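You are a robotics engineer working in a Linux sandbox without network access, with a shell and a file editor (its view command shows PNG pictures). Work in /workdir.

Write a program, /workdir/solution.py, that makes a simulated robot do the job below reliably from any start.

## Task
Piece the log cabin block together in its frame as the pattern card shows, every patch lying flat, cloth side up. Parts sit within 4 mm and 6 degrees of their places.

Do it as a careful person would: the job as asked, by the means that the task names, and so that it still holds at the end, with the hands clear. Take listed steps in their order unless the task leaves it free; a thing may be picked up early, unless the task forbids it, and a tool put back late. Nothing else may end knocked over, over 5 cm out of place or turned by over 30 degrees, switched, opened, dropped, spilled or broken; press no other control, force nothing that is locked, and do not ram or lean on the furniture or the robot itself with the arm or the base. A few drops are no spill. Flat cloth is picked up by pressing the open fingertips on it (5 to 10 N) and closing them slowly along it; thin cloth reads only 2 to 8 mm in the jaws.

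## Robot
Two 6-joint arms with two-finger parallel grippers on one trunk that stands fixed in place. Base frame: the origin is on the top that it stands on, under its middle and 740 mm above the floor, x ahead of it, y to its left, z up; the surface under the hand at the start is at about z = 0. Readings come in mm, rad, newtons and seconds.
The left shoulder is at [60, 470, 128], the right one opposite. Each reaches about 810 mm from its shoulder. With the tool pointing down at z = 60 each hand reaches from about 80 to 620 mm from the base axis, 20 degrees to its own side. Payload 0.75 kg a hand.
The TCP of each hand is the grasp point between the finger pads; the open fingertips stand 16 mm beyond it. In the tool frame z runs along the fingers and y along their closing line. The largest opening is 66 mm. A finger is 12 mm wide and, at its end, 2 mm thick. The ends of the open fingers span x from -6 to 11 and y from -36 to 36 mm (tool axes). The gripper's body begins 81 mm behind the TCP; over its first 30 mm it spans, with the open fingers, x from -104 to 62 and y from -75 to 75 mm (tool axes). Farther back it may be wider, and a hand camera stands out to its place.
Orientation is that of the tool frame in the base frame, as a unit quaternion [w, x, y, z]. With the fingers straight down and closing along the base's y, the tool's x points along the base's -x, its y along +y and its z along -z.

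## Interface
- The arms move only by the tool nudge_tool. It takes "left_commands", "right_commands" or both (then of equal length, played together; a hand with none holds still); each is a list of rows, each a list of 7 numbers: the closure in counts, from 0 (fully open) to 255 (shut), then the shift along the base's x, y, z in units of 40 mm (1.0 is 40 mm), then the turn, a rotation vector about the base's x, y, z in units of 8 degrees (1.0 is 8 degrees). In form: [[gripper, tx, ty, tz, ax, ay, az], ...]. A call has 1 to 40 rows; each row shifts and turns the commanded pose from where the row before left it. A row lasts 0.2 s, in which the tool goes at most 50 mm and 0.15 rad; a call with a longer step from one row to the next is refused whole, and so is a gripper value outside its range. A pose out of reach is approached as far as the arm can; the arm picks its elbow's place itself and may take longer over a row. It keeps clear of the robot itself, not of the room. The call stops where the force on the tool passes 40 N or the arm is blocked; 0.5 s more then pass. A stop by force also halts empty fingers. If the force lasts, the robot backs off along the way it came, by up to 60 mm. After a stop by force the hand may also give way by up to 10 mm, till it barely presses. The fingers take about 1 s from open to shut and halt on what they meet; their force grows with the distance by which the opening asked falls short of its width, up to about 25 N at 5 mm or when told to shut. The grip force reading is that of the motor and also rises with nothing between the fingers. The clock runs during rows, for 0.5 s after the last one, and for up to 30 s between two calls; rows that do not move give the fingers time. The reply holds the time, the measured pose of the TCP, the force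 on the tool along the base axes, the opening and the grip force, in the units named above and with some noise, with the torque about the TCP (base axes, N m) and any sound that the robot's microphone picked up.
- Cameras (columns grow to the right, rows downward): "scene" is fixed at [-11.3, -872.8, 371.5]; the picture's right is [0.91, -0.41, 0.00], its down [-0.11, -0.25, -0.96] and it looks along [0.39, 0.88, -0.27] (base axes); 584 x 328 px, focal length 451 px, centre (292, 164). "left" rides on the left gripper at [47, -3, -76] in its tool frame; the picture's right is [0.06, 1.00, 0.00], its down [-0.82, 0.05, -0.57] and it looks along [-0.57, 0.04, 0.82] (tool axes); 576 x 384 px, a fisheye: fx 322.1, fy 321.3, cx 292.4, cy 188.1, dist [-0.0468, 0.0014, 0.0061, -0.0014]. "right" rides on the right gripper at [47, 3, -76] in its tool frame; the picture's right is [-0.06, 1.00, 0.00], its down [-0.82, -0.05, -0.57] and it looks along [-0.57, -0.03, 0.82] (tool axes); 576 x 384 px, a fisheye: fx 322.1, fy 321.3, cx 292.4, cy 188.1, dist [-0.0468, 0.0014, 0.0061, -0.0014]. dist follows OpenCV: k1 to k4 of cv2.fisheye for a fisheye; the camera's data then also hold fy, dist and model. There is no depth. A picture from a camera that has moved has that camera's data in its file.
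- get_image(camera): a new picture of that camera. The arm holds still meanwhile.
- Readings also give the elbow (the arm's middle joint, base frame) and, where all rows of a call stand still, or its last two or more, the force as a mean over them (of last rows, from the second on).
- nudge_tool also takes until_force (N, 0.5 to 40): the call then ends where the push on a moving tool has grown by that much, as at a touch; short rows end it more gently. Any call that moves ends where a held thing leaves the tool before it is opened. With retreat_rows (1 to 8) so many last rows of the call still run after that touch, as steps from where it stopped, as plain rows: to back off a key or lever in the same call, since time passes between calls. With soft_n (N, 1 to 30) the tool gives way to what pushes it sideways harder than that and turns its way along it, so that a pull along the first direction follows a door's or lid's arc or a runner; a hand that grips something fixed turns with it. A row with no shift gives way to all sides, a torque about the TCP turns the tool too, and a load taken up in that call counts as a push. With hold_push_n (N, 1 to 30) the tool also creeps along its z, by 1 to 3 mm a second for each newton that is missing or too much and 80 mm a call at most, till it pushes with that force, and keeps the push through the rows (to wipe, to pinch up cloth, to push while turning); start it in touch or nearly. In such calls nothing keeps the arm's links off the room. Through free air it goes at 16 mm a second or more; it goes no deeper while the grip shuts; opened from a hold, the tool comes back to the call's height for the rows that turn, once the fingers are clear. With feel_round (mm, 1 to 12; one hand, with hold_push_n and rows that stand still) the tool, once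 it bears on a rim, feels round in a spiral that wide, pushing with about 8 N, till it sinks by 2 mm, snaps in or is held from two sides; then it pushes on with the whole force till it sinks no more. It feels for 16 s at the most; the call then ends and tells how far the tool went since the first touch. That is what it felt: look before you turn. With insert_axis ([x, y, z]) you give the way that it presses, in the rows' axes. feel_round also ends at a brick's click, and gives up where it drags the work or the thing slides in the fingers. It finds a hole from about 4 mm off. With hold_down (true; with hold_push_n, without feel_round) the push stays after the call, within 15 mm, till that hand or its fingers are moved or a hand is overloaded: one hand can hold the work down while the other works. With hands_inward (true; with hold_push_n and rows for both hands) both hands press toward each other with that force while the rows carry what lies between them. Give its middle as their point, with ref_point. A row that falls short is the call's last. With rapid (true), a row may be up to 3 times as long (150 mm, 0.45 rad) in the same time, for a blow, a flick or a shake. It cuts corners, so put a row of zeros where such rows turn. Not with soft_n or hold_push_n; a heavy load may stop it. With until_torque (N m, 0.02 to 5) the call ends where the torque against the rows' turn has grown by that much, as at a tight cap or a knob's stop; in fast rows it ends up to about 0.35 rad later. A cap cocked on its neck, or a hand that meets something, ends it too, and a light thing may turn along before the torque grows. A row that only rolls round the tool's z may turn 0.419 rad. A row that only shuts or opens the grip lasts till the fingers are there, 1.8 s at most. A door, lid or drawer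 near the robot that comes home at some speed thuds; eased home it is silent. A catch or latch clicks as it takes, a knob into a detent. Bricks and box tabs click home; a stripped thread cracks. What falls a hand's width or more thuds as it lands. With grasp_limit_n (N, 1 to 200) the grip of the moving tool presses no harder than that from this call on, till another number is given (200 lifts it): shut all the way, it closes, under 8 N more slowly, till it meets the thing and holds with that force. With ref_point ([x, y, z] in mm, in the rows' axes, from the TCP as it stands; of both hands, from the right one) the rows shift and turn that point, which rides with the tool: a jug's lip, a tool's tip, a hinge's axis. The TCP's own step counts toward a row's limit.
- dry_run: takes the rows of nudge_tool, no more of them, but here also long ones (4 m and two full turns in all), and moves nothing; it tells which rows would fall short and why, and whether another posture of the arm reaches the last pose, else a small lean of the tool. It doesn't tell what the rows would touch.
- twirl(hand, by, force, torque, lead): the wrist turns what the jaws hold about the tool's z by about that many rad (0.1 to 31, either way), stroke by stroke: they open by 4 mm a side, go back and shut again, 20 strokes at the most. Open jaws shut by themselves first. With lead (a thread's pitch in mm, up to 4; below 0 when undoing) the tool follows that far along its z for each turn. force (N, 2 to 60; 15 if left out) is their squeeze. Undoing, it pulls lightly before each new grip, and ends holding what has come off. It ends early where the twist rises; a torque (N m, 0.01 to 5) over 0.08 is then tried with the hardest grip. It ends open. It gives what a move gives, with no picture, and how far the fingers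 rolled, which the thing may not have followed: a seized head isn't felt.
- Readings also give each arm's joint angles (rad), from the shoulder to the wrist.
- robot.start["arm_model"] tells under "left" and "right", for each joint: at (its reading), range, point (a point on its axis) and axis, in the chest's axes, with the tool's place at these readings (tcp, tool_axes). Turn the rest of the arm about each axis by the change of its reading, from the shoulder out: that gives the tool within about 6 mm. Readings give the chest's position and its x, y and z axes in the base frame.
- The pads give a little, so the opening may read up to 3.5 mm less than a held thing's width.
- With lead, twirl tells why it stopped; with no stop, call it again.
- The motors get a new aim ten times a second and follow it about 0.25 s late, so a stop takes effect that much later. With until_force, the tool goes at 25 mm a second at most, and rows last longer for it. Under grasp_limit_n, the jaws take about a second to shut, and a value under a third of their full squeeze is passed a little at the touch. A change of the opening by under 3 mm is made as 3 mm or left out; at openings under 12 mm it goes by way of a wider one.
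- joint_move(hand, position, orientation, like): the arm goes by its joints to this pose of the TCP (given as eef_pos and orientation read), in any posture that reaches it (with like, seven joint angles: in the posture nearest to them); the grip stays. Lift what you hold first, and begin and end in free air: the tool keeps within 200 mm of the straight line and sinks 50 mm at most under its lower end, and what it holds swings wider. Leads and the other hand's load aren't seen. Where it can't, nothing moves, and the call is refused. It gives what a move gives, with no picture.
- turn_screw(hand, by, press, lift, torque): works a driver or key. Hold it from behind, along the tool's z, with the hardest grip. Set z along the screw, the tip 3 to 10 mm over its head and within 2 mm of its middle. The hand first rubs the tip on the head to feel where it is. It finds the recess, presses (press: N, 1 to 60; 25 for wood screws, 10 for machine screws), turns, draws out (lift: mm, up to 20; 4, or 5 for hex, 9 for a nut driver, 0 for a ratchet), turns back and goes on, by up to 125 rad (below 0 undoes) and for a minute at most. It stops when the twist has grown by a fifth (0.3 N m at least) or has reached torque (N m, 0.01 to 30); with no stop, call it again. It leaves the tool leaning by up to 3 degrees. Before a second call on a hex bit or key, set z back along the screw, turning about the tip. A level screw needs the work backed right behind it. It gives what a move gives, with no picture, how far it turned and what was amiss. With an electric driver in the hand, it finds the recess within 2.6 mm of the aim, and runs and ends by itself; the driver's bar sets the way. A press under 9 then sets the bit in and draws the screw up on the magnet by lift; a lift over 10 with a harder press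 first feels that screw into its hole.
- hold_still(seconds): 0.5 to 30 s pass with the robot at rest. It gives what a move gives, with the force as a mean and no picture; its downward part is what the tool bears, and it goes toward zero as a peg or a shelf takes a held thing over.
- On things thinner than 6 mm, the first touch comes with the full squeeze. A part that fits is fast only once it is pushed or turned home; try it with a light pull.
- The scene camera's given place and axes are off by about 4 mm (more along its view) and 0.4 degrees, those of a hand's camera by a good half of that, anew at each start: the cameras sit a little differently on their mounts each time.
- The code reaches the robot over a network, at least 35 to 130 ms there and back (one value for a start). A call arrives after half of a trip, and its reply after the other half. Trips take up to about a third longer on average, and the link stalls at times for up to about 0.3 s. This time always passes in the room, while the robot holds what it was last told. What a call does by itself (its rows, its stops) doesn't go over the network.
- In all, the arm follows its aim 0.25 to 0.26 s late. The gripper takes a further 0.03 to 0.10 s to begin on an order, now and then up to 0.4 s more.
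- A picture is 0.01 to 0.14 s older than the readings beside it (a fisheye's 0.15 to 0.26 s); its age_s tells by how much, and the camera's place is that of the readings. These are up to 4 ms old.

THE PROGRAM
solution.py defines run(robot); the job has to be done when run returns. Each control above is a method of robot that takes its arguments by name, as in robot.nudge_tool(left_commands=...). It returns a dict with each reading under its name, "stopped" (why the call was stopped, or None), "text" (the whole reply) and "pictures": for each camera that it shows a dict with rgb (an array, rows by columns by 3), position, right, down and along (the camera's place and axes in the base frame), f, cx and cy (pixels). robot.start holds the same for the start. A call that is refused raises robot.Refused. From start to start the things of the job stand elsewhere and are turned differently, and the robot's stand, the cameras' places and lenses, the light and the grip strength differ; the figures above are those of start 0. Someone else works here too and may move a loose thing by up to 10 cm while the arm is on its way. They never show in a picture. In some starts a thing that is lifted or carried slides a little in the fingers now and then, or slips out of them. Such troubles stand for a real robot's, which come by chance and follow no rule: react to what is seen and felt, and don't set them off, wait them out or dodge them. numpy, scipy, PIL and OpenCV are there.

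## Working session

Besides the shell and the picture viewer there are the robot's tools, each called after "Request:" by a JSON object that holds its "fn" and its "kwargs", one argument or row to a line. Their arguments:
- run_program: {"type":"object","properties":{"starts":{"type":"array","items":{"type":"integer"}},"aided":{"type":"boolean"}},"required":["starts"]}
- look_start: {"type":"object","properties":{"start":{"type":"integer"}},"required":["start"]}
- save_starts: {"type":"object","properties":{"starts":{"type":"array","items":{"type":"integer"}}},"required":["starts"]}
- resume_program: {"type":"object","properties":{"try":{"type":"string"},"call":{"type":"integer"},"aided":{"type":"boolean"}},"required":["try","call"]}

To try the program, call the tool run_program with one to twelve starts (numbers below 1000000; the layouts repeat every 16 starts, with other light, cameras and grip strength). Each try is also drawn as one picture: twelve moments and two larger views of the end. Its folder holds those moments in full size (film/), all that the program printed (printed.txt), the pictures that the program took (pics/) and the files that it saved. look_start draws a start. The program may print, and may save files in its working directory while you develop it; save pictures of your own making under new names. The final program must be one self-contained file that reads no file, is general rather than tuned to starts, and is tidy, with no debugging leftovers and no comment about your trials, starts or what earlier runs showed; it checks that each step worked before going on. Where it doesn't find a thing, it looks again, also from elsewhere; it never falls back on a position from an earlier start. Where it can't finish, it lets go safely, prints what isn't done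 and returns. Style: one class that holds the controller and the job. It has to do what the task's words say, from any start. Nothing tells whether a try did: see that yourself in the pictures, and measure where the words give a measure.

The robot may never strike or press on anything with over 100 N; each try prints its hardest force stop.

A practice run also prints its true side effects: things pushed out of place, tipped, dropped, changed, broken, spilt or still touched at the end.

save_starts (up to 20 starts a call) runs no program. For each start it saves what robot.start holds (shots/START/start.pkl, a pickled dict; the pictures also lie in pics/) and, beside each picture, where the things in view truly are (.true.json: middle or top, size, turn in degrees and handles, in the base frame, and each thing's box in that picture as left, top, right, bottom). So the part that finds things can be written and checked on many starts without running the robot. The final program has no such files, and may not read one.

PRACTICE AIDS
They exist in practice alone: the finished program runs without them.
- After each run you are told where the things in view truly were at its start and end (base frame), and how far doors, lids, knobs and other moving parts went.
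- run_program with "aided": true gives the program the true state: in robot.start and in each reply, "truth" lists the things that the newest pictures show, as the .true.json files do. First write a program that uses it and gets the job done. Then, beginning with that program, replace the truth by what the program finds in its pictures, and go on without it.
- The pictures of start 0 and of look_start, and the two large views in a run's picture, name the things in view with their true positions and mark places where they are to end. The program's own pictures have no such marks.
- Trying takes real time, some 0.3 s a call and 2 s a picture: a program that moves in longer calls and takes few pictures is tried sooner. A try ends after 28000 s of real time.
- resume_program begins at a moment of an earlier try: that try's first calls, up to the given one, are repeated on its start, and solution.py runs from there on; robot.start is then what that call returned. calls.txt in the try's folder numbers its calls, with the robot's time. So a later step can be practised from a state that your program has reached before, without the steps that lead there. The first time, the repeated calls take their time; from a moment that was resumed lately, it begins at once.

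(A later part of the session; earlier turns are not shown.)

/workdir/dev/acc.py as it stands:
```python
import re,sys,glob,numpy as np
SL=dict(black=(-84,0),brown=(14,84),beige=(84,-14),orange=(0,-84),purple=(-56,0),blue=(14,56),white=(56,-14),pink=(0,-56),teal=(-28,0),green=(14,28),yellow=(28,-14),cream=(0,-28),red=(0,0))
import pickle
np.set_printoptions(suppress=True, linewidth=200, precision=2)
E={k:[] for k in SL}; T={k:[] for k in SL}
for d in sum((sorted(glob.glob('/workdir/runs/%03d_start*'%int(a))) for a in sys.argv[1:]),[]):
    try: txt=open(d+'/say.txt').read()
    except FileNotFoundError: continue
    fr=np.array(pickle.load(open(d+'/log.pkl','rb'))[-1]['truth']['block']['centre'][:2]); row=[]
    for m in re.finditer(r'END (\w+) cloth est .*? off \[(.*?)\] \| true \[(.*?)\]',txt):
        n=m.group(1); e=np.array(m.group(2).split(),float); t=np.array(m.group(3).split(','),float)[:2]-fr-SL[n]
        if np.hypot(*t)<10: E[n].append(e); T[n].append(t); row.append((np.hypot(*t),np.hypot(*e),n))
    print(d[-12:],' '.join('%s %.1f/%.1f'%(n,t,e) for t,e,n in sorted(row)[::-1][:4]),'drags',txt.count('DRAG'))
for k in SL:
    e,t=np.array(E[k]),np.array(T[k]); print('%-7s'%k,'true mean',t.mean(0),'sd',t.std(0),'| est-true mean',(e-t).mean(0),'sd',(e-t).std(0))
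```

Request:
{"fn": "run_program", "kwargs": {
  "starts": [48,49,50,51,52,53,54,55,56,57,58,59],
  "aided": true
}}

```text
start 48: the program ran to its end; ended at 876 s after 483 calls; force stops 0; side effects: none; picture: runs/030_start48/film.png
truly, at the start (base frame, mm): red patch square middle [516.0, -73.0, 9.0], turned -160.0 degrees; cream patch square middle [390.0, -148.0, 9.0], turned 84.0 degrees; yellow patch strip middle [220.0, 389.0, 9.0], turned 78.0 degrees; green patch strip middle [499.0, -381.0, 9.0], turned -113.0 degrees; teal patch strip middle [531.0, -273.0, 9.0], turned -98.0 degrees; pink patch strip middle [525.0, 365.0, 9.0], turned -39.0 degrees; white patch strip middle [439.0, -254.0, 9.0], turned 38.0 degrees; blue patch strip middle [372.0, 520.0, 9.0], turned -153.0 degrees; purple patch strip middle [531.0, 208.0, 9.0], turned 91.0 degrees; orange patch strip middle [256.0, -180.0, 9.0], turned -30.0 degrees; beige patch strip middle [363.0, 319.0, 9.0], turned -30.0 degrees; brown patch strip middle [269.0, -359.0, 9.0], turned 177.0 degrees; black patch strip middle [261.0, 176.0, 9.0], turned 2.0 degrees; block frame middle [360.0, 5.0, 9.0], turned -90.0 degrees; pattern card middle [676.0, 16.0, 133.0], turned -90.0 degrees
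truly, at the end (base frame, mm): red patch square middle [360.0, 5.0, 17.0], turned -90.0 degrees; cream patch square middle [361.0, -22.0, 17.0], turned 90.0 degrees; yellow patch strip middle [388.0, -10.0, 17.0], turned -90.0 degrees; green patch strip middle [374.0, 34.0, 17.0], turned 0.0 degrees; teal patch strip middle [331.0, 4.0, 17.0], turned -90.0 degrees; pink patch strip middle [360.0, -54.0, 17.0], turned 0.0 degrees; white patch strip middle [418.0, -7.0, 17.0], turned -90.0 degrees; blue patch strip middle [374.0, 62.0, 17.0], turned -180.0 degrees; purple patch strip middle [302.0, 4.0, 17.0], turned 90.0 degrees; orange patch strip middle [360.0, -81.0, 17.0], turned 0.0 degrees; beige patch strip middle [446.0, -9.0, 17.0], turned 90.0 degrees; brown patch strip middle [374.0, 90.0, 17.0], turned 0.0 degrees; black patch strip middle [275.0, 4.0, 17.0], turned -90.0 degrees
The block is pieced together.

start 49: the program ran to its end; ended at 1069 s after 583 calls; force stops 0; side effects: none; picture: runs/030_start49/film.png
truly, at the start (base frame, mm): red patch square middle [397.0, 136.0, 9.0], turned -163.0 degrees; cream patch square middle [248.0, -490.0, 9.0], turned 178.0 degrees; yellow patch strip middle [477.0, 89.0, 9.0], turned -42.0 degrees; green patch strip middle [329.0, -507.0, 9.0], turned -2.0 degrees; teal patch strip middle [449.0, -271.0, 9.0], turned 76.0 degrees; pink patch strip middle [384.0, 367.0, 9.0], turned 5.0 degrees; white patch strip middle [298.0, -247.0, 9.0], turned -3.0 degrees; blue patch strip middle [240.0, 196.0, 9.0], turned 133.0 degrees; purple patch strip middle [213.0, 335.0, 9.0], turned -29.0 degrees; orange patch strip middle [511.0, -489.0, 9.0], turned -105.0 degrees; beige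 patch strip middle [430.0, 248.0, 9.0], turned -14.0 degrees; brown patch strip middle [276.0, -348.0, 9.0], turned -14.0 degrees; black patch strip middle [261.0, 63.0, 9.0], turned -3.0 degrees; block frame middle [360.0, -95.0, 9.0], turned -90.0 degrees; pattern card middle [675.0, -101.0, 133.0], turned -94.0 degrees
truly, at the end (base frame, mm): red patch square middle [360.0, -94.0, 17.0], turned 0.0 degrees; cream patch square middle [360.0, -124.0, 17.0], turned -90.0 degrees; yellow patch strip middle [389.0, -108.0, 17.0], turned -90.0 degrees; green patch strip middle [374.0, -65.0, 17.0], turned 0.0 degrees; teal patch strip middle [331.0, -95.0, 17.0], turned 90.0 degrees; pink patch strip middle [361.0, -152.0, 17.0], turned 180.0 degrees; white patch strip middle [418.0, -109.0, 17.0], turned 90.0 degrees; blue patch strip middle [374.0, -36.0, 17.0], turned 0.0 degrees; purple patch strip middle [302.0, -93.0, 17.0], turned 90.0 degrees; orange patch strip middle [359.0, -180.0, 17.0], turned -180.0 degrees; beige patch strip middle [445.0, -108.0, 17.0], turned -90.0 degrees; brown patch strip middle [374.0, -9.0, 17.0], turned -180.0 degrees; black patch strip middle [275.0, -96.0, 17.0], turned -90.0 degrees; peg board middle [335.0, 830.0, 12.0], turned -90.0 degrees
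the beige patch is not where it was
the yellow patch slipped out of the fingers
The block is pieced together.

start 50: the program ran to its end; ended at 821 s after 449 calls; force stops 0; side effects: none; picture: runs/030_start50/film.png
truly, at the start (base frame, mm): red patch square middle [386.0, 418.0, 9.0], turned 39.0 degrees; cream patch square middle [299.0, -179.0, 9.0], turned 119.0 degrees; yellow patch strip middle [591.0, 325.0, 9.0], turned 85.0 degrees; green patch strip middle [517.0, -371.0, 9.0], turned 89.0 degrees; teal patch strip middle [460.0, -395.0, 9.0], turned 95.0 degrees; pink patch strip middle [423.0, 282.0, 9.0], turned 155.0 degrees; white patch strip middle [140.0, -99.0, 9.0], turned -81.0 degrees; blue patch strip middle [217.0, 229.0, 9.0], turned 12.0 degrees; purple patch strip middle [263.0, 397.0, 9.0], turned -137.0 degrees; orange patch strip middle [276.0, -322.0, 9.0], turned -103.0 degrees; beige patch strip middle [231.0, 299.0, 9.0], turned -4.0 degrees; brown patch strip middle [429.0, -260.0, 9.0], turned 170.0 degrees; black patch strip middle [394.0, 197.0, 9.0], turned 1.0 degrees; block frame middle [360.0, 5.0, 9.0], turned -90.0 degrees; pattern card middle [687.0, -35.0, 133.0], turned -96.0 degrees
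truly, at the end (base frame, mm): red patch square middle [360.0, 5.0, 17.0], turned 0.0 degrees; cream patch square middle [361.0, -24.0, 17.0], turned -180.0 degrees; yellow patch strip middle [391.0, -10.0, 17.0], turned -90.0 degrees; green patch strip middle [374.0, 35.0, 17.0], turned 179.0 degrees; teal patch strip middle [330.0, 5.0, 17.0], turned 90.0 degrees; pink patch strip middle [362.0, -53.0, 17.0], turned 0.0 degrees; white patch strip middle [419.0, -9.0, 17.0], turned 90.0 degrees; blue patch strip middle [374.0, 63.0, 17.0], turned 0.0 degrees; purple patch strip middle [303.0, 4.0, 17.0], turned 90.0 degrees; orange patch strip middle [361.0, -80.0, 17.0], turned -180.0 degrees; beige patch strip middle [446.0, -8.0, 17.0], turned 90.0 degrees; brown patch strip middle [374.0, 90.0, 17.0], turned 0.0 degrees; black patch strip middle [276.0, 5.0, 17.0], turned -90.0 degrees
the cream patch is not where it was
The block is pieced together.

start 51: the program ran to its end; ended at 754 s after 428 calls; force stops 0; side effects: none; picture: runs/030_start51/film.png
truly, at the start (base frame, mm): red patch square middle [494.0, 200.0, 9.0], turned 127.0 degrees; cream patch square middle [520.0, -125.0, 9.0], turned -100.0 degrees; yellow patch strip middle [474.0, 410.0, 9.0], turned -58.0 degrees; green patch strip middle [616.0, -313.0, 9.0], turned -59.0 degrees; teal patch strip middle [516.0, -241.0, 9.0], turned 92.0 degrees; pink patch strip middle [158.0, 53.0, 9.0], turned 84.0 degrees; white patch strip middle [114.0, -55.0, 9.0], turned -164.0 degrees; blue patch strip middle [150.0, 286.0, 9.0], turned 99.0 degrees; purple patch strip middle [313.0, 432.0, 9.0], turned -93.0 degrees; orange patch strip middle [334.0, -378.0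, 9.0], turned 177.0 degrees; beige patch strip middle [438.0, 281.0, 9.0], turned 12.0 degrees; brown patch strip middle [396.0, -254.0, 9.0], turned -66.0 degrees; black patch strip middle [338.0, 191.0, 9.0], turned 2.0 degrees; block frame middle [360.0, 5.0, 9.0], turned -90.0 degrees; pattern card middle [655.0, -23.0, 133.0], turned -92.0 degrees
truly, at the end (base frame, mm): red patch square middle [360.0, 4.0, 17.0], turned 0.0 degrees; cream patch square middle [361.0, -25.0, 17.0], turned 90.0 degrees; yellow patch strip middle [390.0, -10.0, 17.0], turned 90.0 degrees; green patch strip middle [375.0, 34.0, 17.0], turned 180.0 degrees; teal patch strip middle [331.0, 4.0, 17.0], turned 90.0 degrees; pink patch strip middle [359.0, -53.0, 17.0], turned 0.0 degrees; white patch strip middle [419.0, -8.0, 17.0], turned 90.0 degrees; blue patch strip middle [375.0, 63.0, 17.0], turned -180.0 degrees; purple patch strip middle [303.0, 4.0, 17.0], turned -90.0 degrees; orange patch strip middle [360.0, -81.0, 17.0], turned -180.0 degrees; beige patch strip middle [446.0, -8.0, 17.0], turned 90.0 degrees; brown patch strip middle [373.0, 90.0, 17.0], turned 0.0 degrees; black patch strip middle [276.0, 5.0, 17.0], turned -90.0 degrees
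The block is pieced together.

start 52: the program ran to its end; ended at 893 s after 496 calls; force stops 0; side effects: none; picture: runs/030_start52/film.png
truly, at the start (base frame, mm): red patch square middle [269.0, 434.0, 9.0], turned 37.0 degrees; cream patch square middle [467.0, -151.0, 9.0], turned -58.0 degrees; yellow patch strip middle [549.0, 300.0, 9.0], turned -172.0 degrees; green patch strip middle [520.0, -265.0, 9.0], turned -102.0 degrees; teal patch strip middle [369.0, -218.0, 9.0], turned 9.0 degrees; pink patch strip middle [412.0, 345.0, 9.0], turned 80.0 degrees; white patch strip middle [248.0, -190.0, 9.0], turned -19.0 degrees; blue patch strip middle [316.0, 311.0, 9.0], turned 113.0 degrees; purple patch strip middle [437.0, 494.0, 9.0], turned 63.0 degrees; orange patch strip middle [209.0, -348.0, 9.0], turned 122.0 degrees; beige patch strip middle [206.0, 302.0, 9.0], turned 64.0 degrees; brown patch strip middle [182.0, -34.0, 9.0], turned 72.0 degrees; black patch strip middle [417.0, 201.0, 9.0], turned 9.0 degrees; block frame middle [360.0, 5.0, 9.0], turned -90.0 degrees; pattern card middle [657.0, 14.0, 133.0], turned -90.0 degrees
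truly, at the end (base frame, mm): red patch square middle [359.0, 5.0, 17.0], turned -90.0 degrees; cream patch square middle [359.0, -25.0, 17.0], turned 1.0 degrees; yellow patch strip middle [388.0, -8.0, 17.0], turned 90.0 degrees; green patch strip middle [374.0, 34.0, 17.0], turned 1.0 degrees; teal patch strip middle [331.0, 5.0, 17.0], turned 90.0 degrees; pink patch strip middle [359.0, -53.0, 17.0], turned 0.0 degrees; white patch strip middle [418.0, -8.0, 17.0], turned -90.0 degrees; blue patch strip middle [374.0, 63.0, 17.0], turned 180.0 degrees; purple patch strip middle [304.0, 4.0, 17.0], turned -90.0 degrees; orange patch strip middle [360.0, -80.0, 17.0], turned 0.0 degrees; beige patch strip middle [445.0, -8.0, 17.0], turned -90.0 degrees; brown patch strip middle [374.0, 90.0, 17.0], turned 180.0 degrees; black patch strip middle [275.0, 4.0, 17.0], turned -90.0 degrees
the brown patch is not where it was
the brown patch slipped out of the fingers
the purple patch slipped out of the fingers
The block is pieced together.

start 53: the program ran to its end; ended at 775 s after 433 calls; force stops 0; side effects: none; picture: runs/030_start53/film.png
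truly, at the start (base frame, mm): red patch square middle [246.0, 269.0, 9.0], turned 34.0 degrees; cream patch square middle [128.0, -193.0, 9.0], turned -164.0 degrees; yellow patch strip middle [336.0, 396.0, 9.0], turned -52.0 degrees; green patch strip middle [466.0, -209.0, 9.0], turned -137.0 degrees; teal patch strip middle [476.0, -35.0, 9.0], turned 83.0 degrees; pink patch strip middle [463.0, 169.0, 9.0], turned 81.0 degrees; white patch strip middle [312.0, -157.0, 9.0], turned -13.0 degrees; blue patch strip middle [349.0, 256.0, 9.0], turned -155.0 degrees; purple patch strip middle [471.0, 450.0, 9.0], turned 14.0 degrees; orange patch strip middle [210.0, -325.0, 9.0], turned -139.0 degrees; beige patch strip middle [117.0, 284.0, 9.0], turned 171.0 degrees; brown patch strip middle [340.0, -367.0, 9.0], turned 95.0 degrees; black patch strip middle [228.0, 171.0, 9.0], turned 1.0 degrees; block frame middle [310.0, 5.0, 9.0], turned -90.0 degrees; pattern card middle [641.0, 29.0, 133.0], turned -95.0 degrees
truly, at the end (base frame, mm): red patch square middle [311.0, 6.0, 17.0], turned 0.0 degrees; cream patch square middle [311.0, -24.0, 17.0], turned 178.0 degrees; yellow patch strip middle [341.0, -8.0, 17.0], turned -90.0 degrees; green patch strip middle [324.0, 34.0, 17.0], turned 1.0 degrees; teal patch strip middle [281.0, 6.0, 17.0], turned -90.0 degrees; pink patch strip middle [312.0, -53.0, 17.0], turned 1.0 degrees; white patch strip middle [369.0, -9.0, 17.0], turned 90.0 degrees; blue patch strip middle [325.0, 62.0, 17.0], turned 180.0 degrees; purple patch strip middle [253.0, 5.0, 17.0], turned -90.0 degrees; orange patch strip middle [310.0, -81.0, 17.0], turned -180.0 degrees; beige patch strip middle [396.0, -8.0, 17.0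], turned -90.0 degrees; brown patch strip middle [323.0, 90.0, 17.0], turned -180.0 degrees; black patch strip middle [226.0, 6.0, 17.0], turned -90.0 degrees
The block is pieced together.

start 54: the program ran to its end; ended at 925 s after 478 calls; force stops 0; side effects: none; picture: runs/030_start54/film.png
truly, at the start (base frame, mm): red patch square middle [203.0, 211.0, 9.0], turned 79.0 degrees; cream patch square middle [223.0, -501.0, 9.0], turned 148.0 degrees; yellow patch strip middle [551.0, 283.0, 9.0], turned -79.0 degrees; green patch strip middle [558.0, -345.0, 9.0], turned -168.0 degrees; teal patch strip middle [384.0, -400.0, 9.0], turned 124.0 degrees; pink patch strip middle [318.0, 358.0, 9.0], turned 62.0 degrees; white patch strip middle [237.0, -381.0, 9.0], turned 172.0 degrees; blue patch strip middle [151.0, 296.0, 9.0], turned 130.0 degrees; purple patch strip middle [455.0, 371.0, 9.0], turned 17.0 degrees; orange patch strip middle [309.0, -260.0, 9.0], turned -3.0 degrees; beige patch strip middle [354.0, 196.0, 9.0], turned -177.0 degrees; brown patch strip middle [407.0, -311.0, 9.0], turned 2.0 degrees; black patch strip middle [231.0, 93.0, 9.0], turned -23.0 degrees; block frame middle [360.0, -95.0, 9.0], turned -90.0 degrees; pattern card middle [637.0, -49.0, 133.0], turned -102.0 degrees
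truly, at the end (base frame, mm): red patch square middle [361.0, -95.0, 17.0], turned -90.0 degrees; cream patch square middle [361.0, -124.0, 17.0], turned -90.0 degrees; yellow patch strip middle [390.0, -108.0, 17.0], turned -90.0 degrees; green patch strip middle [375.0, -65.0, 17.0], turned -180.0 degrees; teal patch strip middle [331.0, -95.0, 17.0], turned -90.0 degrees; pink patch strip middle [359.0, -152.0, 17.0], turned -180.0 degrees; white patch strip middle [419.0, -108.0, 17.0], turned -90.0 degrees; blue patch strip middle [375.0, -36.0, 17.0], turned 0.0 degrees; purple patch strip middle [303.0, -96.0, 17.0], turned 90.0 degrees; orange patch strip middle [360.0, -179.0, 17.0], turned 0.0 degrees; beige patch strip middle [446.0, -107.0, 17.0], turned 90.0 degrees; brown patch strip middle [374.0, -9.0, 17.0], turned -180.0 degrees; black patch strip middle [275.0, -96.0, 17.0], turned -90.0 degrees; peg board middle [335.0, 830.0, 12.0], turned -90.0 degrees
The block is pieced together.

start 55: the program ran to its end; ended at 760 s after 442 calls; force stops 0; side effects: none; picture: runs/030_start55/film.png
truly, at the start (base frame, mm): red patch square middle [494.0, 160.0, 9.0], turned 143.0 degrees; cream patch square middle [464.0, -189.0, 9.0], turned 92.0 degrees; yellow patch strip middle [310.0, 458.0, 9.0], turned 78.0 degrees; green patch strip middle [514.0, -395.0, 9.0], turned -1.0 degrees; teal patch strip middle [401.0, -273.0, 9.0], turned 163.0 degrees; pink patch strip middle [287.0, 365.0, 9.0], turned -20.0 degrees; white patch strip middle [253.0, -185.0, 9.0], turned -20.0 degrees; blue patch strip middle [602.0, 263.0, 9.0], turned 6.0 degrees; purple patch strip middle [444.0, 368.0, 9.0], turned -106.0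 degrees; orange patch strip middle [381.0, -387.0, 9.0], turned -48.0 degrees; beige patch strip middle [297.0, 305.0, 9.0], turned 2.0 degrees; brown patch strip middle [190.0, -308.0, 9.0], turned -162.0 degrees; black patch strip middle [309.0, 216.0, 9.0], turned -25.0 degrees; block frame middle [360.0, 5.0, 9.0], turned -90.0 degrees; pattern card middle [670.0, -47.0, 133.0], turned -98.0 degrees
truly, at the end (base frame, mm): red patch square middle [362.0, 6.0, 17.0], turned 0.0 degrees; cream patch square middle [361.0, -25.0, 17.0], turned -180.0 degrees; yellow patch strip middle [390.0, -9.0, 17.0], turned 90.0 degrees; green patch strip middle [375.0, 35.0, 17.0], turned -180.0 degrees; teal patch strip middle [331.0, 3.0, 17.0], turned -90.0 degrees; pink patch strip middle [362.0, -53.0, 17.0], turned -179.0 degrees; white patch strip middle [419.0, -8.0, 17.0], turned -90.0 degrees; blue patch strip middle [375.0, 63.0, 17.0], turned -180.0 degrees; purple patch strip middle [303.0, 5.0, 17.0], turned -90.0 degrees; orange patch strip middle [360.0, -81.0, 17.0], turned 0.0 degrees; beige patch strip middle [446.0, -8.0, 17.0], turned 90.0 degrees; brown patch strip middle [373.0, 90.0, 17.0], turned 0.0 degrees; black patch strip middle [276.0, 5.0, 17.0], turned -90.0 degrees
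The block is pieced together.

start 56: the program ran to its end; ended at 787 s after 438 calls; force stops 0; side effects: none; picture: runs/030_start56/film.png
truly, at the start (base frame, mm): red patch square middle [429.0, 341.0, 9.0], turned 21.0 degrees; cream patch square middle [461.0, -146.0, 9.0], turned 59.0 degrees; yellow patch strip middle [403.0, 493.0, 9.0], turned 2.0 degrees; green patch strip middle [437.0, -363.0, 9.0], turned -139.0 degrees; teal patch strip middle [517.0, -146.0, 9.0], turned -89.0 degrees; pink patch strip middle [334.0, 406.0, 9.0], turned 131.0 degrees; white patch strip middle [339.0, -301.0, 9.0], turned -1.0 degrees; blue patch strip middle [190.0, 232.0, 9.0], turned -92.0 degrees; purple patch strip middle [550.0, 401.0, 9.0], turned 57.0 degrees; orange patch strip middle [365.0, -224.0, 9.0], turned -166.0 degrees; beige patch strip middle [357.0, 271.0, 9.0], turned 1.0 degrees; brown patch strip middle [137.0, -301.0, 9.0], turned 159.0 degrees; black patch strip middle [343.0, 200.0, 9.0], turned 10.0 degrees; block frame middle [360.0, 5.0, 9.0], turned -90.0 degrees; pattern card middle [666.0, 47.0, 133.0], turned -85.0 degrees
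truly, at the end (base frame, mm): red patch square middle [361.0, 5.0, 17.0], turned 90.0 degrees; cream patch square middle [361.0, -25.0, 17.0], turned 90.0 degrees; yellow patch strip middle [391.0, -10.0, 17.0], turned 90.0 degrees; green patch strip middle [373.0, 34.0, 17.0], turned 0.0 degrees; teal patch strip middle [331.0, 5.0, 17.0], turned -90.0 degrees; pink patch strip middle [362.0, -53.0, 17.0], turned 0.0 degrees; white patch strip middle [418.0, -8.0, 17.0], turned -90.0 degrees; blue patch strip middle [375.0, 62.0, 17.0], turned 0.0 degrees; purple patch strip middle [303.0, 5.0, 17.0], turned -90.0 degrees; orange patch strip middle [361.0, -81.0, 17.0], turned -180.0 degrees; beige patch strip middle [446.0, -9.0, 17.0], turned 90.0 degrees; brown patch strip middle [375.0, 90.0, 17.0], turned 0.0 degrees; black patch strip middle [276.0, 5.0, 17.0], turned -90.0 degrees
the purple patch is not where it was
The block is pieced together.

start 57: the program ran to its end; ended at 842 s after 489 calls; force stops 0; side effects: none; picture: runs/030_start57/film.png
truly, at the start (base frame, mm): red patch square middle [322.0, 357.0, 9.0], turned 72.0 degrees; cream patch square middle [589.0, -236.0, 9.0], turned 124.0 degrees; yellow patch strip middle [495.0, 223.0, 9.0], turned -15.0 degrees; green patch strip middle [92.0, -128.0, 9.0], turned 165.0 degrees; teal patch strip middle [111.0, -281.0, 9.0], turned -112.0 degrees; pink patch strip middle [460.0, 455.0, 9.0], turned -172.0 degrees; white patch strip middle [168.0, -112.0, 9.0], turned -83.0 degrees; blue patch strip middle [286.0, 237.0, 9.0], turned 8.0 degrees; purple patch strip middle [211.0, 362.0, 9.0], turned 4.0 degrees; orange patch strip middle [441.0, -392.0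, 9.0], turned -44.0 degrees; beige patch strip middle [395.0, 298.0, 9.0], turned -3.0 degrees; brown patch strip middle [416.0, -174.0, 9.0], turned 160.0 degrees; black patch strip middle [386.0, 159.0, 9.0], turned -2.0 degrees; block frame middle [360.0, 5.0, 9.0], turned -90.0 degrees; pattern card middle [671.0, 86.0, 133.0], turned -95.0 degrees
truly, at the end (base frame, mm): red patch square middle [361.0, 6.0, 17.0], turned -90.0 degrees; cream patch square middle [361.0, -24.0, 17.0], turned -180.0 degrees; yellow patch strip middle [391.0, -9.0, 17.0], turned -91.0 degrees; green patch strip middle [374.0, 36.0, 17.0], turned 1.0 degrees; teal patch strip middle [331.0, 4.0, 17.0], turned 90.0 degrees; pink patch strip middle [361.0, -53.0, 17.0], turned 0.0 degrees; white patch strip middle [419.0, -9.0, 17.0], turned 90.0 degrees; blue patch strip middle [374.0, 63.0, 17.0], turned 0.0 degrees; purple patch strip middle [303.0, 5.0, 17.0], turned -90.0 degrees; orange patch strip middle [361.0, -80.0, 17.0], turned 0.0 degrees; beige patch strip middle [446.0, -7.0, 17.0], turned 90.0 degrees; brown patch strip middle [375.0, 91.0, 17.0], turned 0.0 degrees; black patch strip middle [275.0, 5.0, 17.0], turned -90.0 degrees
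the black patch is not where it was
The block is pieced together.

start 58: the program ran to its end; ended at 948 s after 501 calls; force stops 0; side effects: none; picture: runs/030_start58/film.png
truly, at the start (base frame, mm): red patch square middle [136.0, 260.0, 9.0], turned -38.0 degrees; cream patch square middle [396.0, -290.0, 9.0], turned 103.0 degrees; yellow patch strip middle [248.0, 275.0, 9.0], turned 155.0 degrees; green patch strip middle [325.0, -409.0, 9.0], turned -14.0 degrees; teal patch strip middle [462.0, -322.0, 9.0], turned 81.0 degrees; pink patch strip middle [334.0, 494.0, 9.0], turned -166.0 degrees; white patch strip middle [330.0, -190.0, 9.0], turned -4.0 degrees; blue patch strip middle [412.0, 202.0, 9.0], turned 46.0 degrees; purple patch strip middle [217.0, 400.0, 9.0], turned -40.0 degrees; orange patch strip middle [230.0, -306.0, 9.0], turned 0.0 degrees; beige patch strip middle [383.0, 328.0, 9.0], turned 175.0 degrees; brown patch strip middle [253.0, -245.0, 9.0], turned 0.0 degrees; black patch strip middle [199.0, 188.0, 9.0], turned 177.0 degrees; block frame middle [310.0, 5.0, 9.0], turned -90.0 degrees; pattern card middle [621.0, -24.0, 133.0], turned -85.0 degrees
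truly, at the end (base frame, mm): red patch square middle [311.0, 5.0, 17.0], turned -90.0 degrees; cream patch square middle [311.0, -24.0, 17.0], turned 178.0 degrees; yellow patch strip middle [339.0, -9.0, 17.0], turned 90.0 degrees; green patch strip middle [323.0, 33.0, 17.0], turned 180.0 degrees; teal patch strip middle [280.0, 5.0, 17.0], turned 90.0 degrees; pink patch strip middle [310.0, -53.0, 17.0], turned 0.0 degrees; white patch strip middle [368.0, -9.0, 17.0], turned 90.0 degrees; blue patch strip middle [325.0, 63.0, 17.0], turned 0.0 degrees; purple patch strip middle [252.0, 4.0, 17.0], turned -90.0 degrees; orange patch strip middle [310.0, -80.0, 17.0], turned 0.0 degrees; beige patch strip middle [396.0, -8.0, 17.0], turned -90.0 degrees; brown patch strip middle [323.0, 90.0, 17.0], turned -180.0 degrees; black patch strip middle [225.0, 5.0, 17.0], turned 90.0 degrees
the left arm cannot reach [252. -10.  54.]
the yellow patch slipped out of the fingers
The block is pieced together.

start 59: the program ran to its end; ended at 914 s after 498 calls; force stops 0; side effects: none; picture: runs/030_start59/film.png
truly, at the start (base frame, mm): red patch square middle [438.0, 290.0, 9.0], turned -129.0 degrees; cream patch square middle [208.0, -292.0, 9.0], turned 173.0 degrees; yellow patch strip middle [486.0, 203.0, 9.0], turned 82.0 degrees; green patch strip middle [313.0, -413.0, 9.0], turned -22.0 degrees; teal patch strip middle [412.0, -224.0, 9.0], turned 27.0 degrees; pink patch strip middle [516.0, 356.0, 9.0], turned -18.0 degrees; white patch strip middle [264.0, -244.0, 9.0], turned 5.0 degrees; blue patch strip middle [155.0, 291.0, 9.0], turned -173.0 degrees; purple patch strip middle [224.0, 436.0, 9.0], turned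 43.0 degrees; orange patch strip middle [512.0, -409.0, 9.0], turned -102.0 degrees; beige patch strip middle [199.0, 206.0, 9.0], turned 170.0 degrees; brown patch strip middle [435.0, -356.0, 9.0], turned -98.0 degrees; black patch strip middle [359.0, 137.0, 9.0], turned 4.0 degrees; block frame middle [360.0, -45.0, 9.0], turned -90.0 degrees; pattern card middle [655.0, 58.0, 133.0], turned -88.0 degrees
truly, at the end (base frame, mm): red patch square middle [359.0, -45.0, 17.0], turned 0.0 degrees; cream patch square middle [359.0, -74.0, 17.0], turned -180.0 degrees; yellow patch strip middle [389.0, -58.0, 17.0], turned -90.0 degrees; green patch strip middle [374.0, -15.0, 17.0], turned -180.0 degrees; teal patch strip middle [331.0, -43.0, 17.0], turned 90.0 degrees; pink patch strip middle [359.0, -102.0, 17.0], turned -180.0 degrees; white patch strip middle [418.0, -58.0, 17.0], turned 90.0 degrees; blue patch strip middle [373.0, 13.0, 17.0], turned 0.0 degrees; purple patch strip middle [303.0, -42.0, 17.0], turned 90.0 degrees; orange patch strip middle [361.0, -130.0, 17.0], turned -180.0 degrees; beige patch strip middle [446.0, -58.0, 17.0], turned -90.0 degrees; brown patch strip middle [374.0, 41.0, 17.0], turned 0.0 degrees; black patch strip middle [276.0, -43.0, 17.0], turned -90.0 degrees
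the white patch slipped out of the fingers
the pink patch is not where it was
The block is pieced together.
```

```bash
cd /workdir/dev; cp -r ../src ../src_v14; python3 acc.py 30; grep -B12 -A8 "cannot reach" ../runs/030_start58/say.txt | grep -v match | cut -c1-200
```

```text
/030_start48 white 3.6/2.7 cream 2.2/1.3 beige 2.2/0.9 green 2.0/2.0 drags 2
/030_start49 white 2.2/2.1 pink 2.2/2.1 purple 2.2/1.9 black 2.2/1.8 drags 4
/030_start50 teal 3.0/2.1 yellow 2.2/2.4 purple 2.2/2.0 pink 2.2/2.0 drags 1
/030_start51 blue 3.0/2.0 white 2.8/1.9 brown 2.8/1.4 pink 2.2/2.7 drags 0
/030_start52 cream 2.2/2.5 pink 2.2/2.2 white 2.2/1.5 blue 2.0/1.5 drags 1
/030_start53 yellow 2.2/2.7 teal 2.2/2.3 pink 2.2/1.9 orange 2.2/1.8 drags 0
/030_start54 purple 2.8/2.8 pink 2.8/2.3 black 2.8/1.6 teal 2.2/1.0 drags 1
/030_start55 teal 2.8/2.4 orange 2.2/2.1 pink 2.2/1.9 white 2.2/1.8 drags 0
/030_start56 yellow 2.2/2.7 pink 2.2/2.4 green 2.2/1.4 cream 2.0/2.1 drags 0
/030_start57 green 3.2/1.8 teal 2.2/2.0 blue 2.2/1.8 beige 2.2/1.6 drags 2
/030_start58 purple 2.2/2.3 blue 2.2/1.9 beige 2.2/1.5 teal 2.0/2.0 drags 0
/030_start59 pink 2.2/2.2 purple 2.2/2.0 cream 2.2/1.8 orange 2.2/1.4 drags 2
black   true mean [-1.08 -0.17] sd [0.49 0.99] | est-true mean [-0.   -0.15] sd [0.51 1.02]
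brown   true mean [-0.75  1.25] sd [0.83 0.43] | est-true mean [ 0.07 -0.78] sd [0.6  0.48]
beige   true mean [1.25 0.92] sd [0.43 0.64] | est-true mean [-0.21 -0.24] sd [0.46 0.39]
orange  true mean [-0.33 -1.42] sd [0.62 0.49] | est-true mean [ 0.02 -0.15] sd [0.49 0.51]
purple  true mean [-1.75 -0.17] sd [0.6  0.99] | est-true mean [ 0.09 -0.14] sd [0.15 0.31]
blue    true mean [-0.17  1.83] sd [0.55 0.55] | est-true mean [ 0.35 -0.18] sd [0.56 0.39]
white   true mean [1.92 0.58] sd [0.28 1.04] | est-true mean [-0.11 -0.23] sd [0.26 0.54]
pink    true mean [-0.08 -1.92] sd [1.11 0.28] | est-true mean [-0.06 -0.06] sd [0.36 0.43]
teal    true mean [-1.75 -0.25] sd [0.6  0.83] | est-true mean [0.24 0.09] sd [0.39 0.36]
green   true mean [-0.5   1.42] sd [0.65 0.76] | est-true mean [ 0.17 -0.12] sd [0.39 0.53]
yellow  true mean [1.17 0.  ] sd [0.69 0.58] | est-true mean [ 0.18 -0.17] sd [0.32 0.38]
cream   true mean [ 0.   -1.25] sd [0.58 1.09] | est-true mean [ 0.01 -0.08] sd [0.47 0.51]
red     true mean [-0.17  0.17] sd [0.69 0.69] | est-true mean [-0.03 -0.06] sd [0.52 0.48]
[475 #218]   travel r [ 301. -469.  258.] err [ 0.9  1.  -0.3] [-1. -1.  6.]
[478 #219]   travel l [190. 428. 145.] err [-0.1 -0.6  0.9] [0. 5. 2.]
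[481 #222]   travel l [218. 397.  54.] err [-0.4  0.8  0.6] [ 0. -2.  3.]
[483 #224]   settle True (0.2 -0.0 0.9|2)
[484 #225]   settle True (0.5 -0.2 -0.3|-2)
[492 #228]   travel l [253.  -3.  78.] err [ 0.6 -1.9 -1. ] [ 1.  1. -0.]
[492 #229] WATCH purple cloth est [252.5   0.5  59.5] yaw -90.0 tilt 27.1 held [ 2.6  0.2 18.7] | true [256.0, 0.0, 58.0] -90.0 tilt 29 err [-3.5  0.5  1.5]
PRINT the left arm cannot reach [252. -10.  54.]
[502 #231]   travel l [118. 139.  79.] err [-1.2 -0.6  0.8] [-3.  2. -2.]
[503 #232]   settle True (-0.9 -0.6 1.8|0)
[505 #233]   settle True (-0.2 -0.7 1.2|2)
[517 #238]   travel l [175. 128. 154.] err [-0.3 -0.4 -0.1] [-2.  5. -2.]
[517 #239] MEASURED purple cloth est [109.8 130.6   9. ] yaw 44.4 tilt 0.0 | true [113.0, 130.0, 9.0] 45.0 tilt 0 err [-3.2  0.6 -0. ]
[517 #239] ==== purple left cost 0.1 lay lean 0 [ 4.   0.  16.7] 46.0 [250.   5.  17.] 0.3s
```

```bash
cd /workdir; ls; ls src; cd src; cat final.sh; ./final.sh; wc -l ../solution.py
```

```text
__pycache__
dev
pics
runs
shots
solution.py
src
src_v10
src_v11
src_v12
src_v13
src_v14
start0
tab.py
a_head.py
b_arm.py
build.sh
c_see.py
d_find.py
e_job.py
f_main.py
final.sh
g_run.py
x_dev1.py
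x_run1.py
x_run2.py
x_run3.py
x_run4.py
x_run5.py
x_run6.py
x_run7.py
x_run8.py
x_state.py
#!/bin/sh
cd /workdir/src; cat a_head.py b_arm.py c_see.py d_find.py e_job.py f_main.py g_run.py | grep -v '# DEV' > ../solution.py
1767 ../solution.py
```

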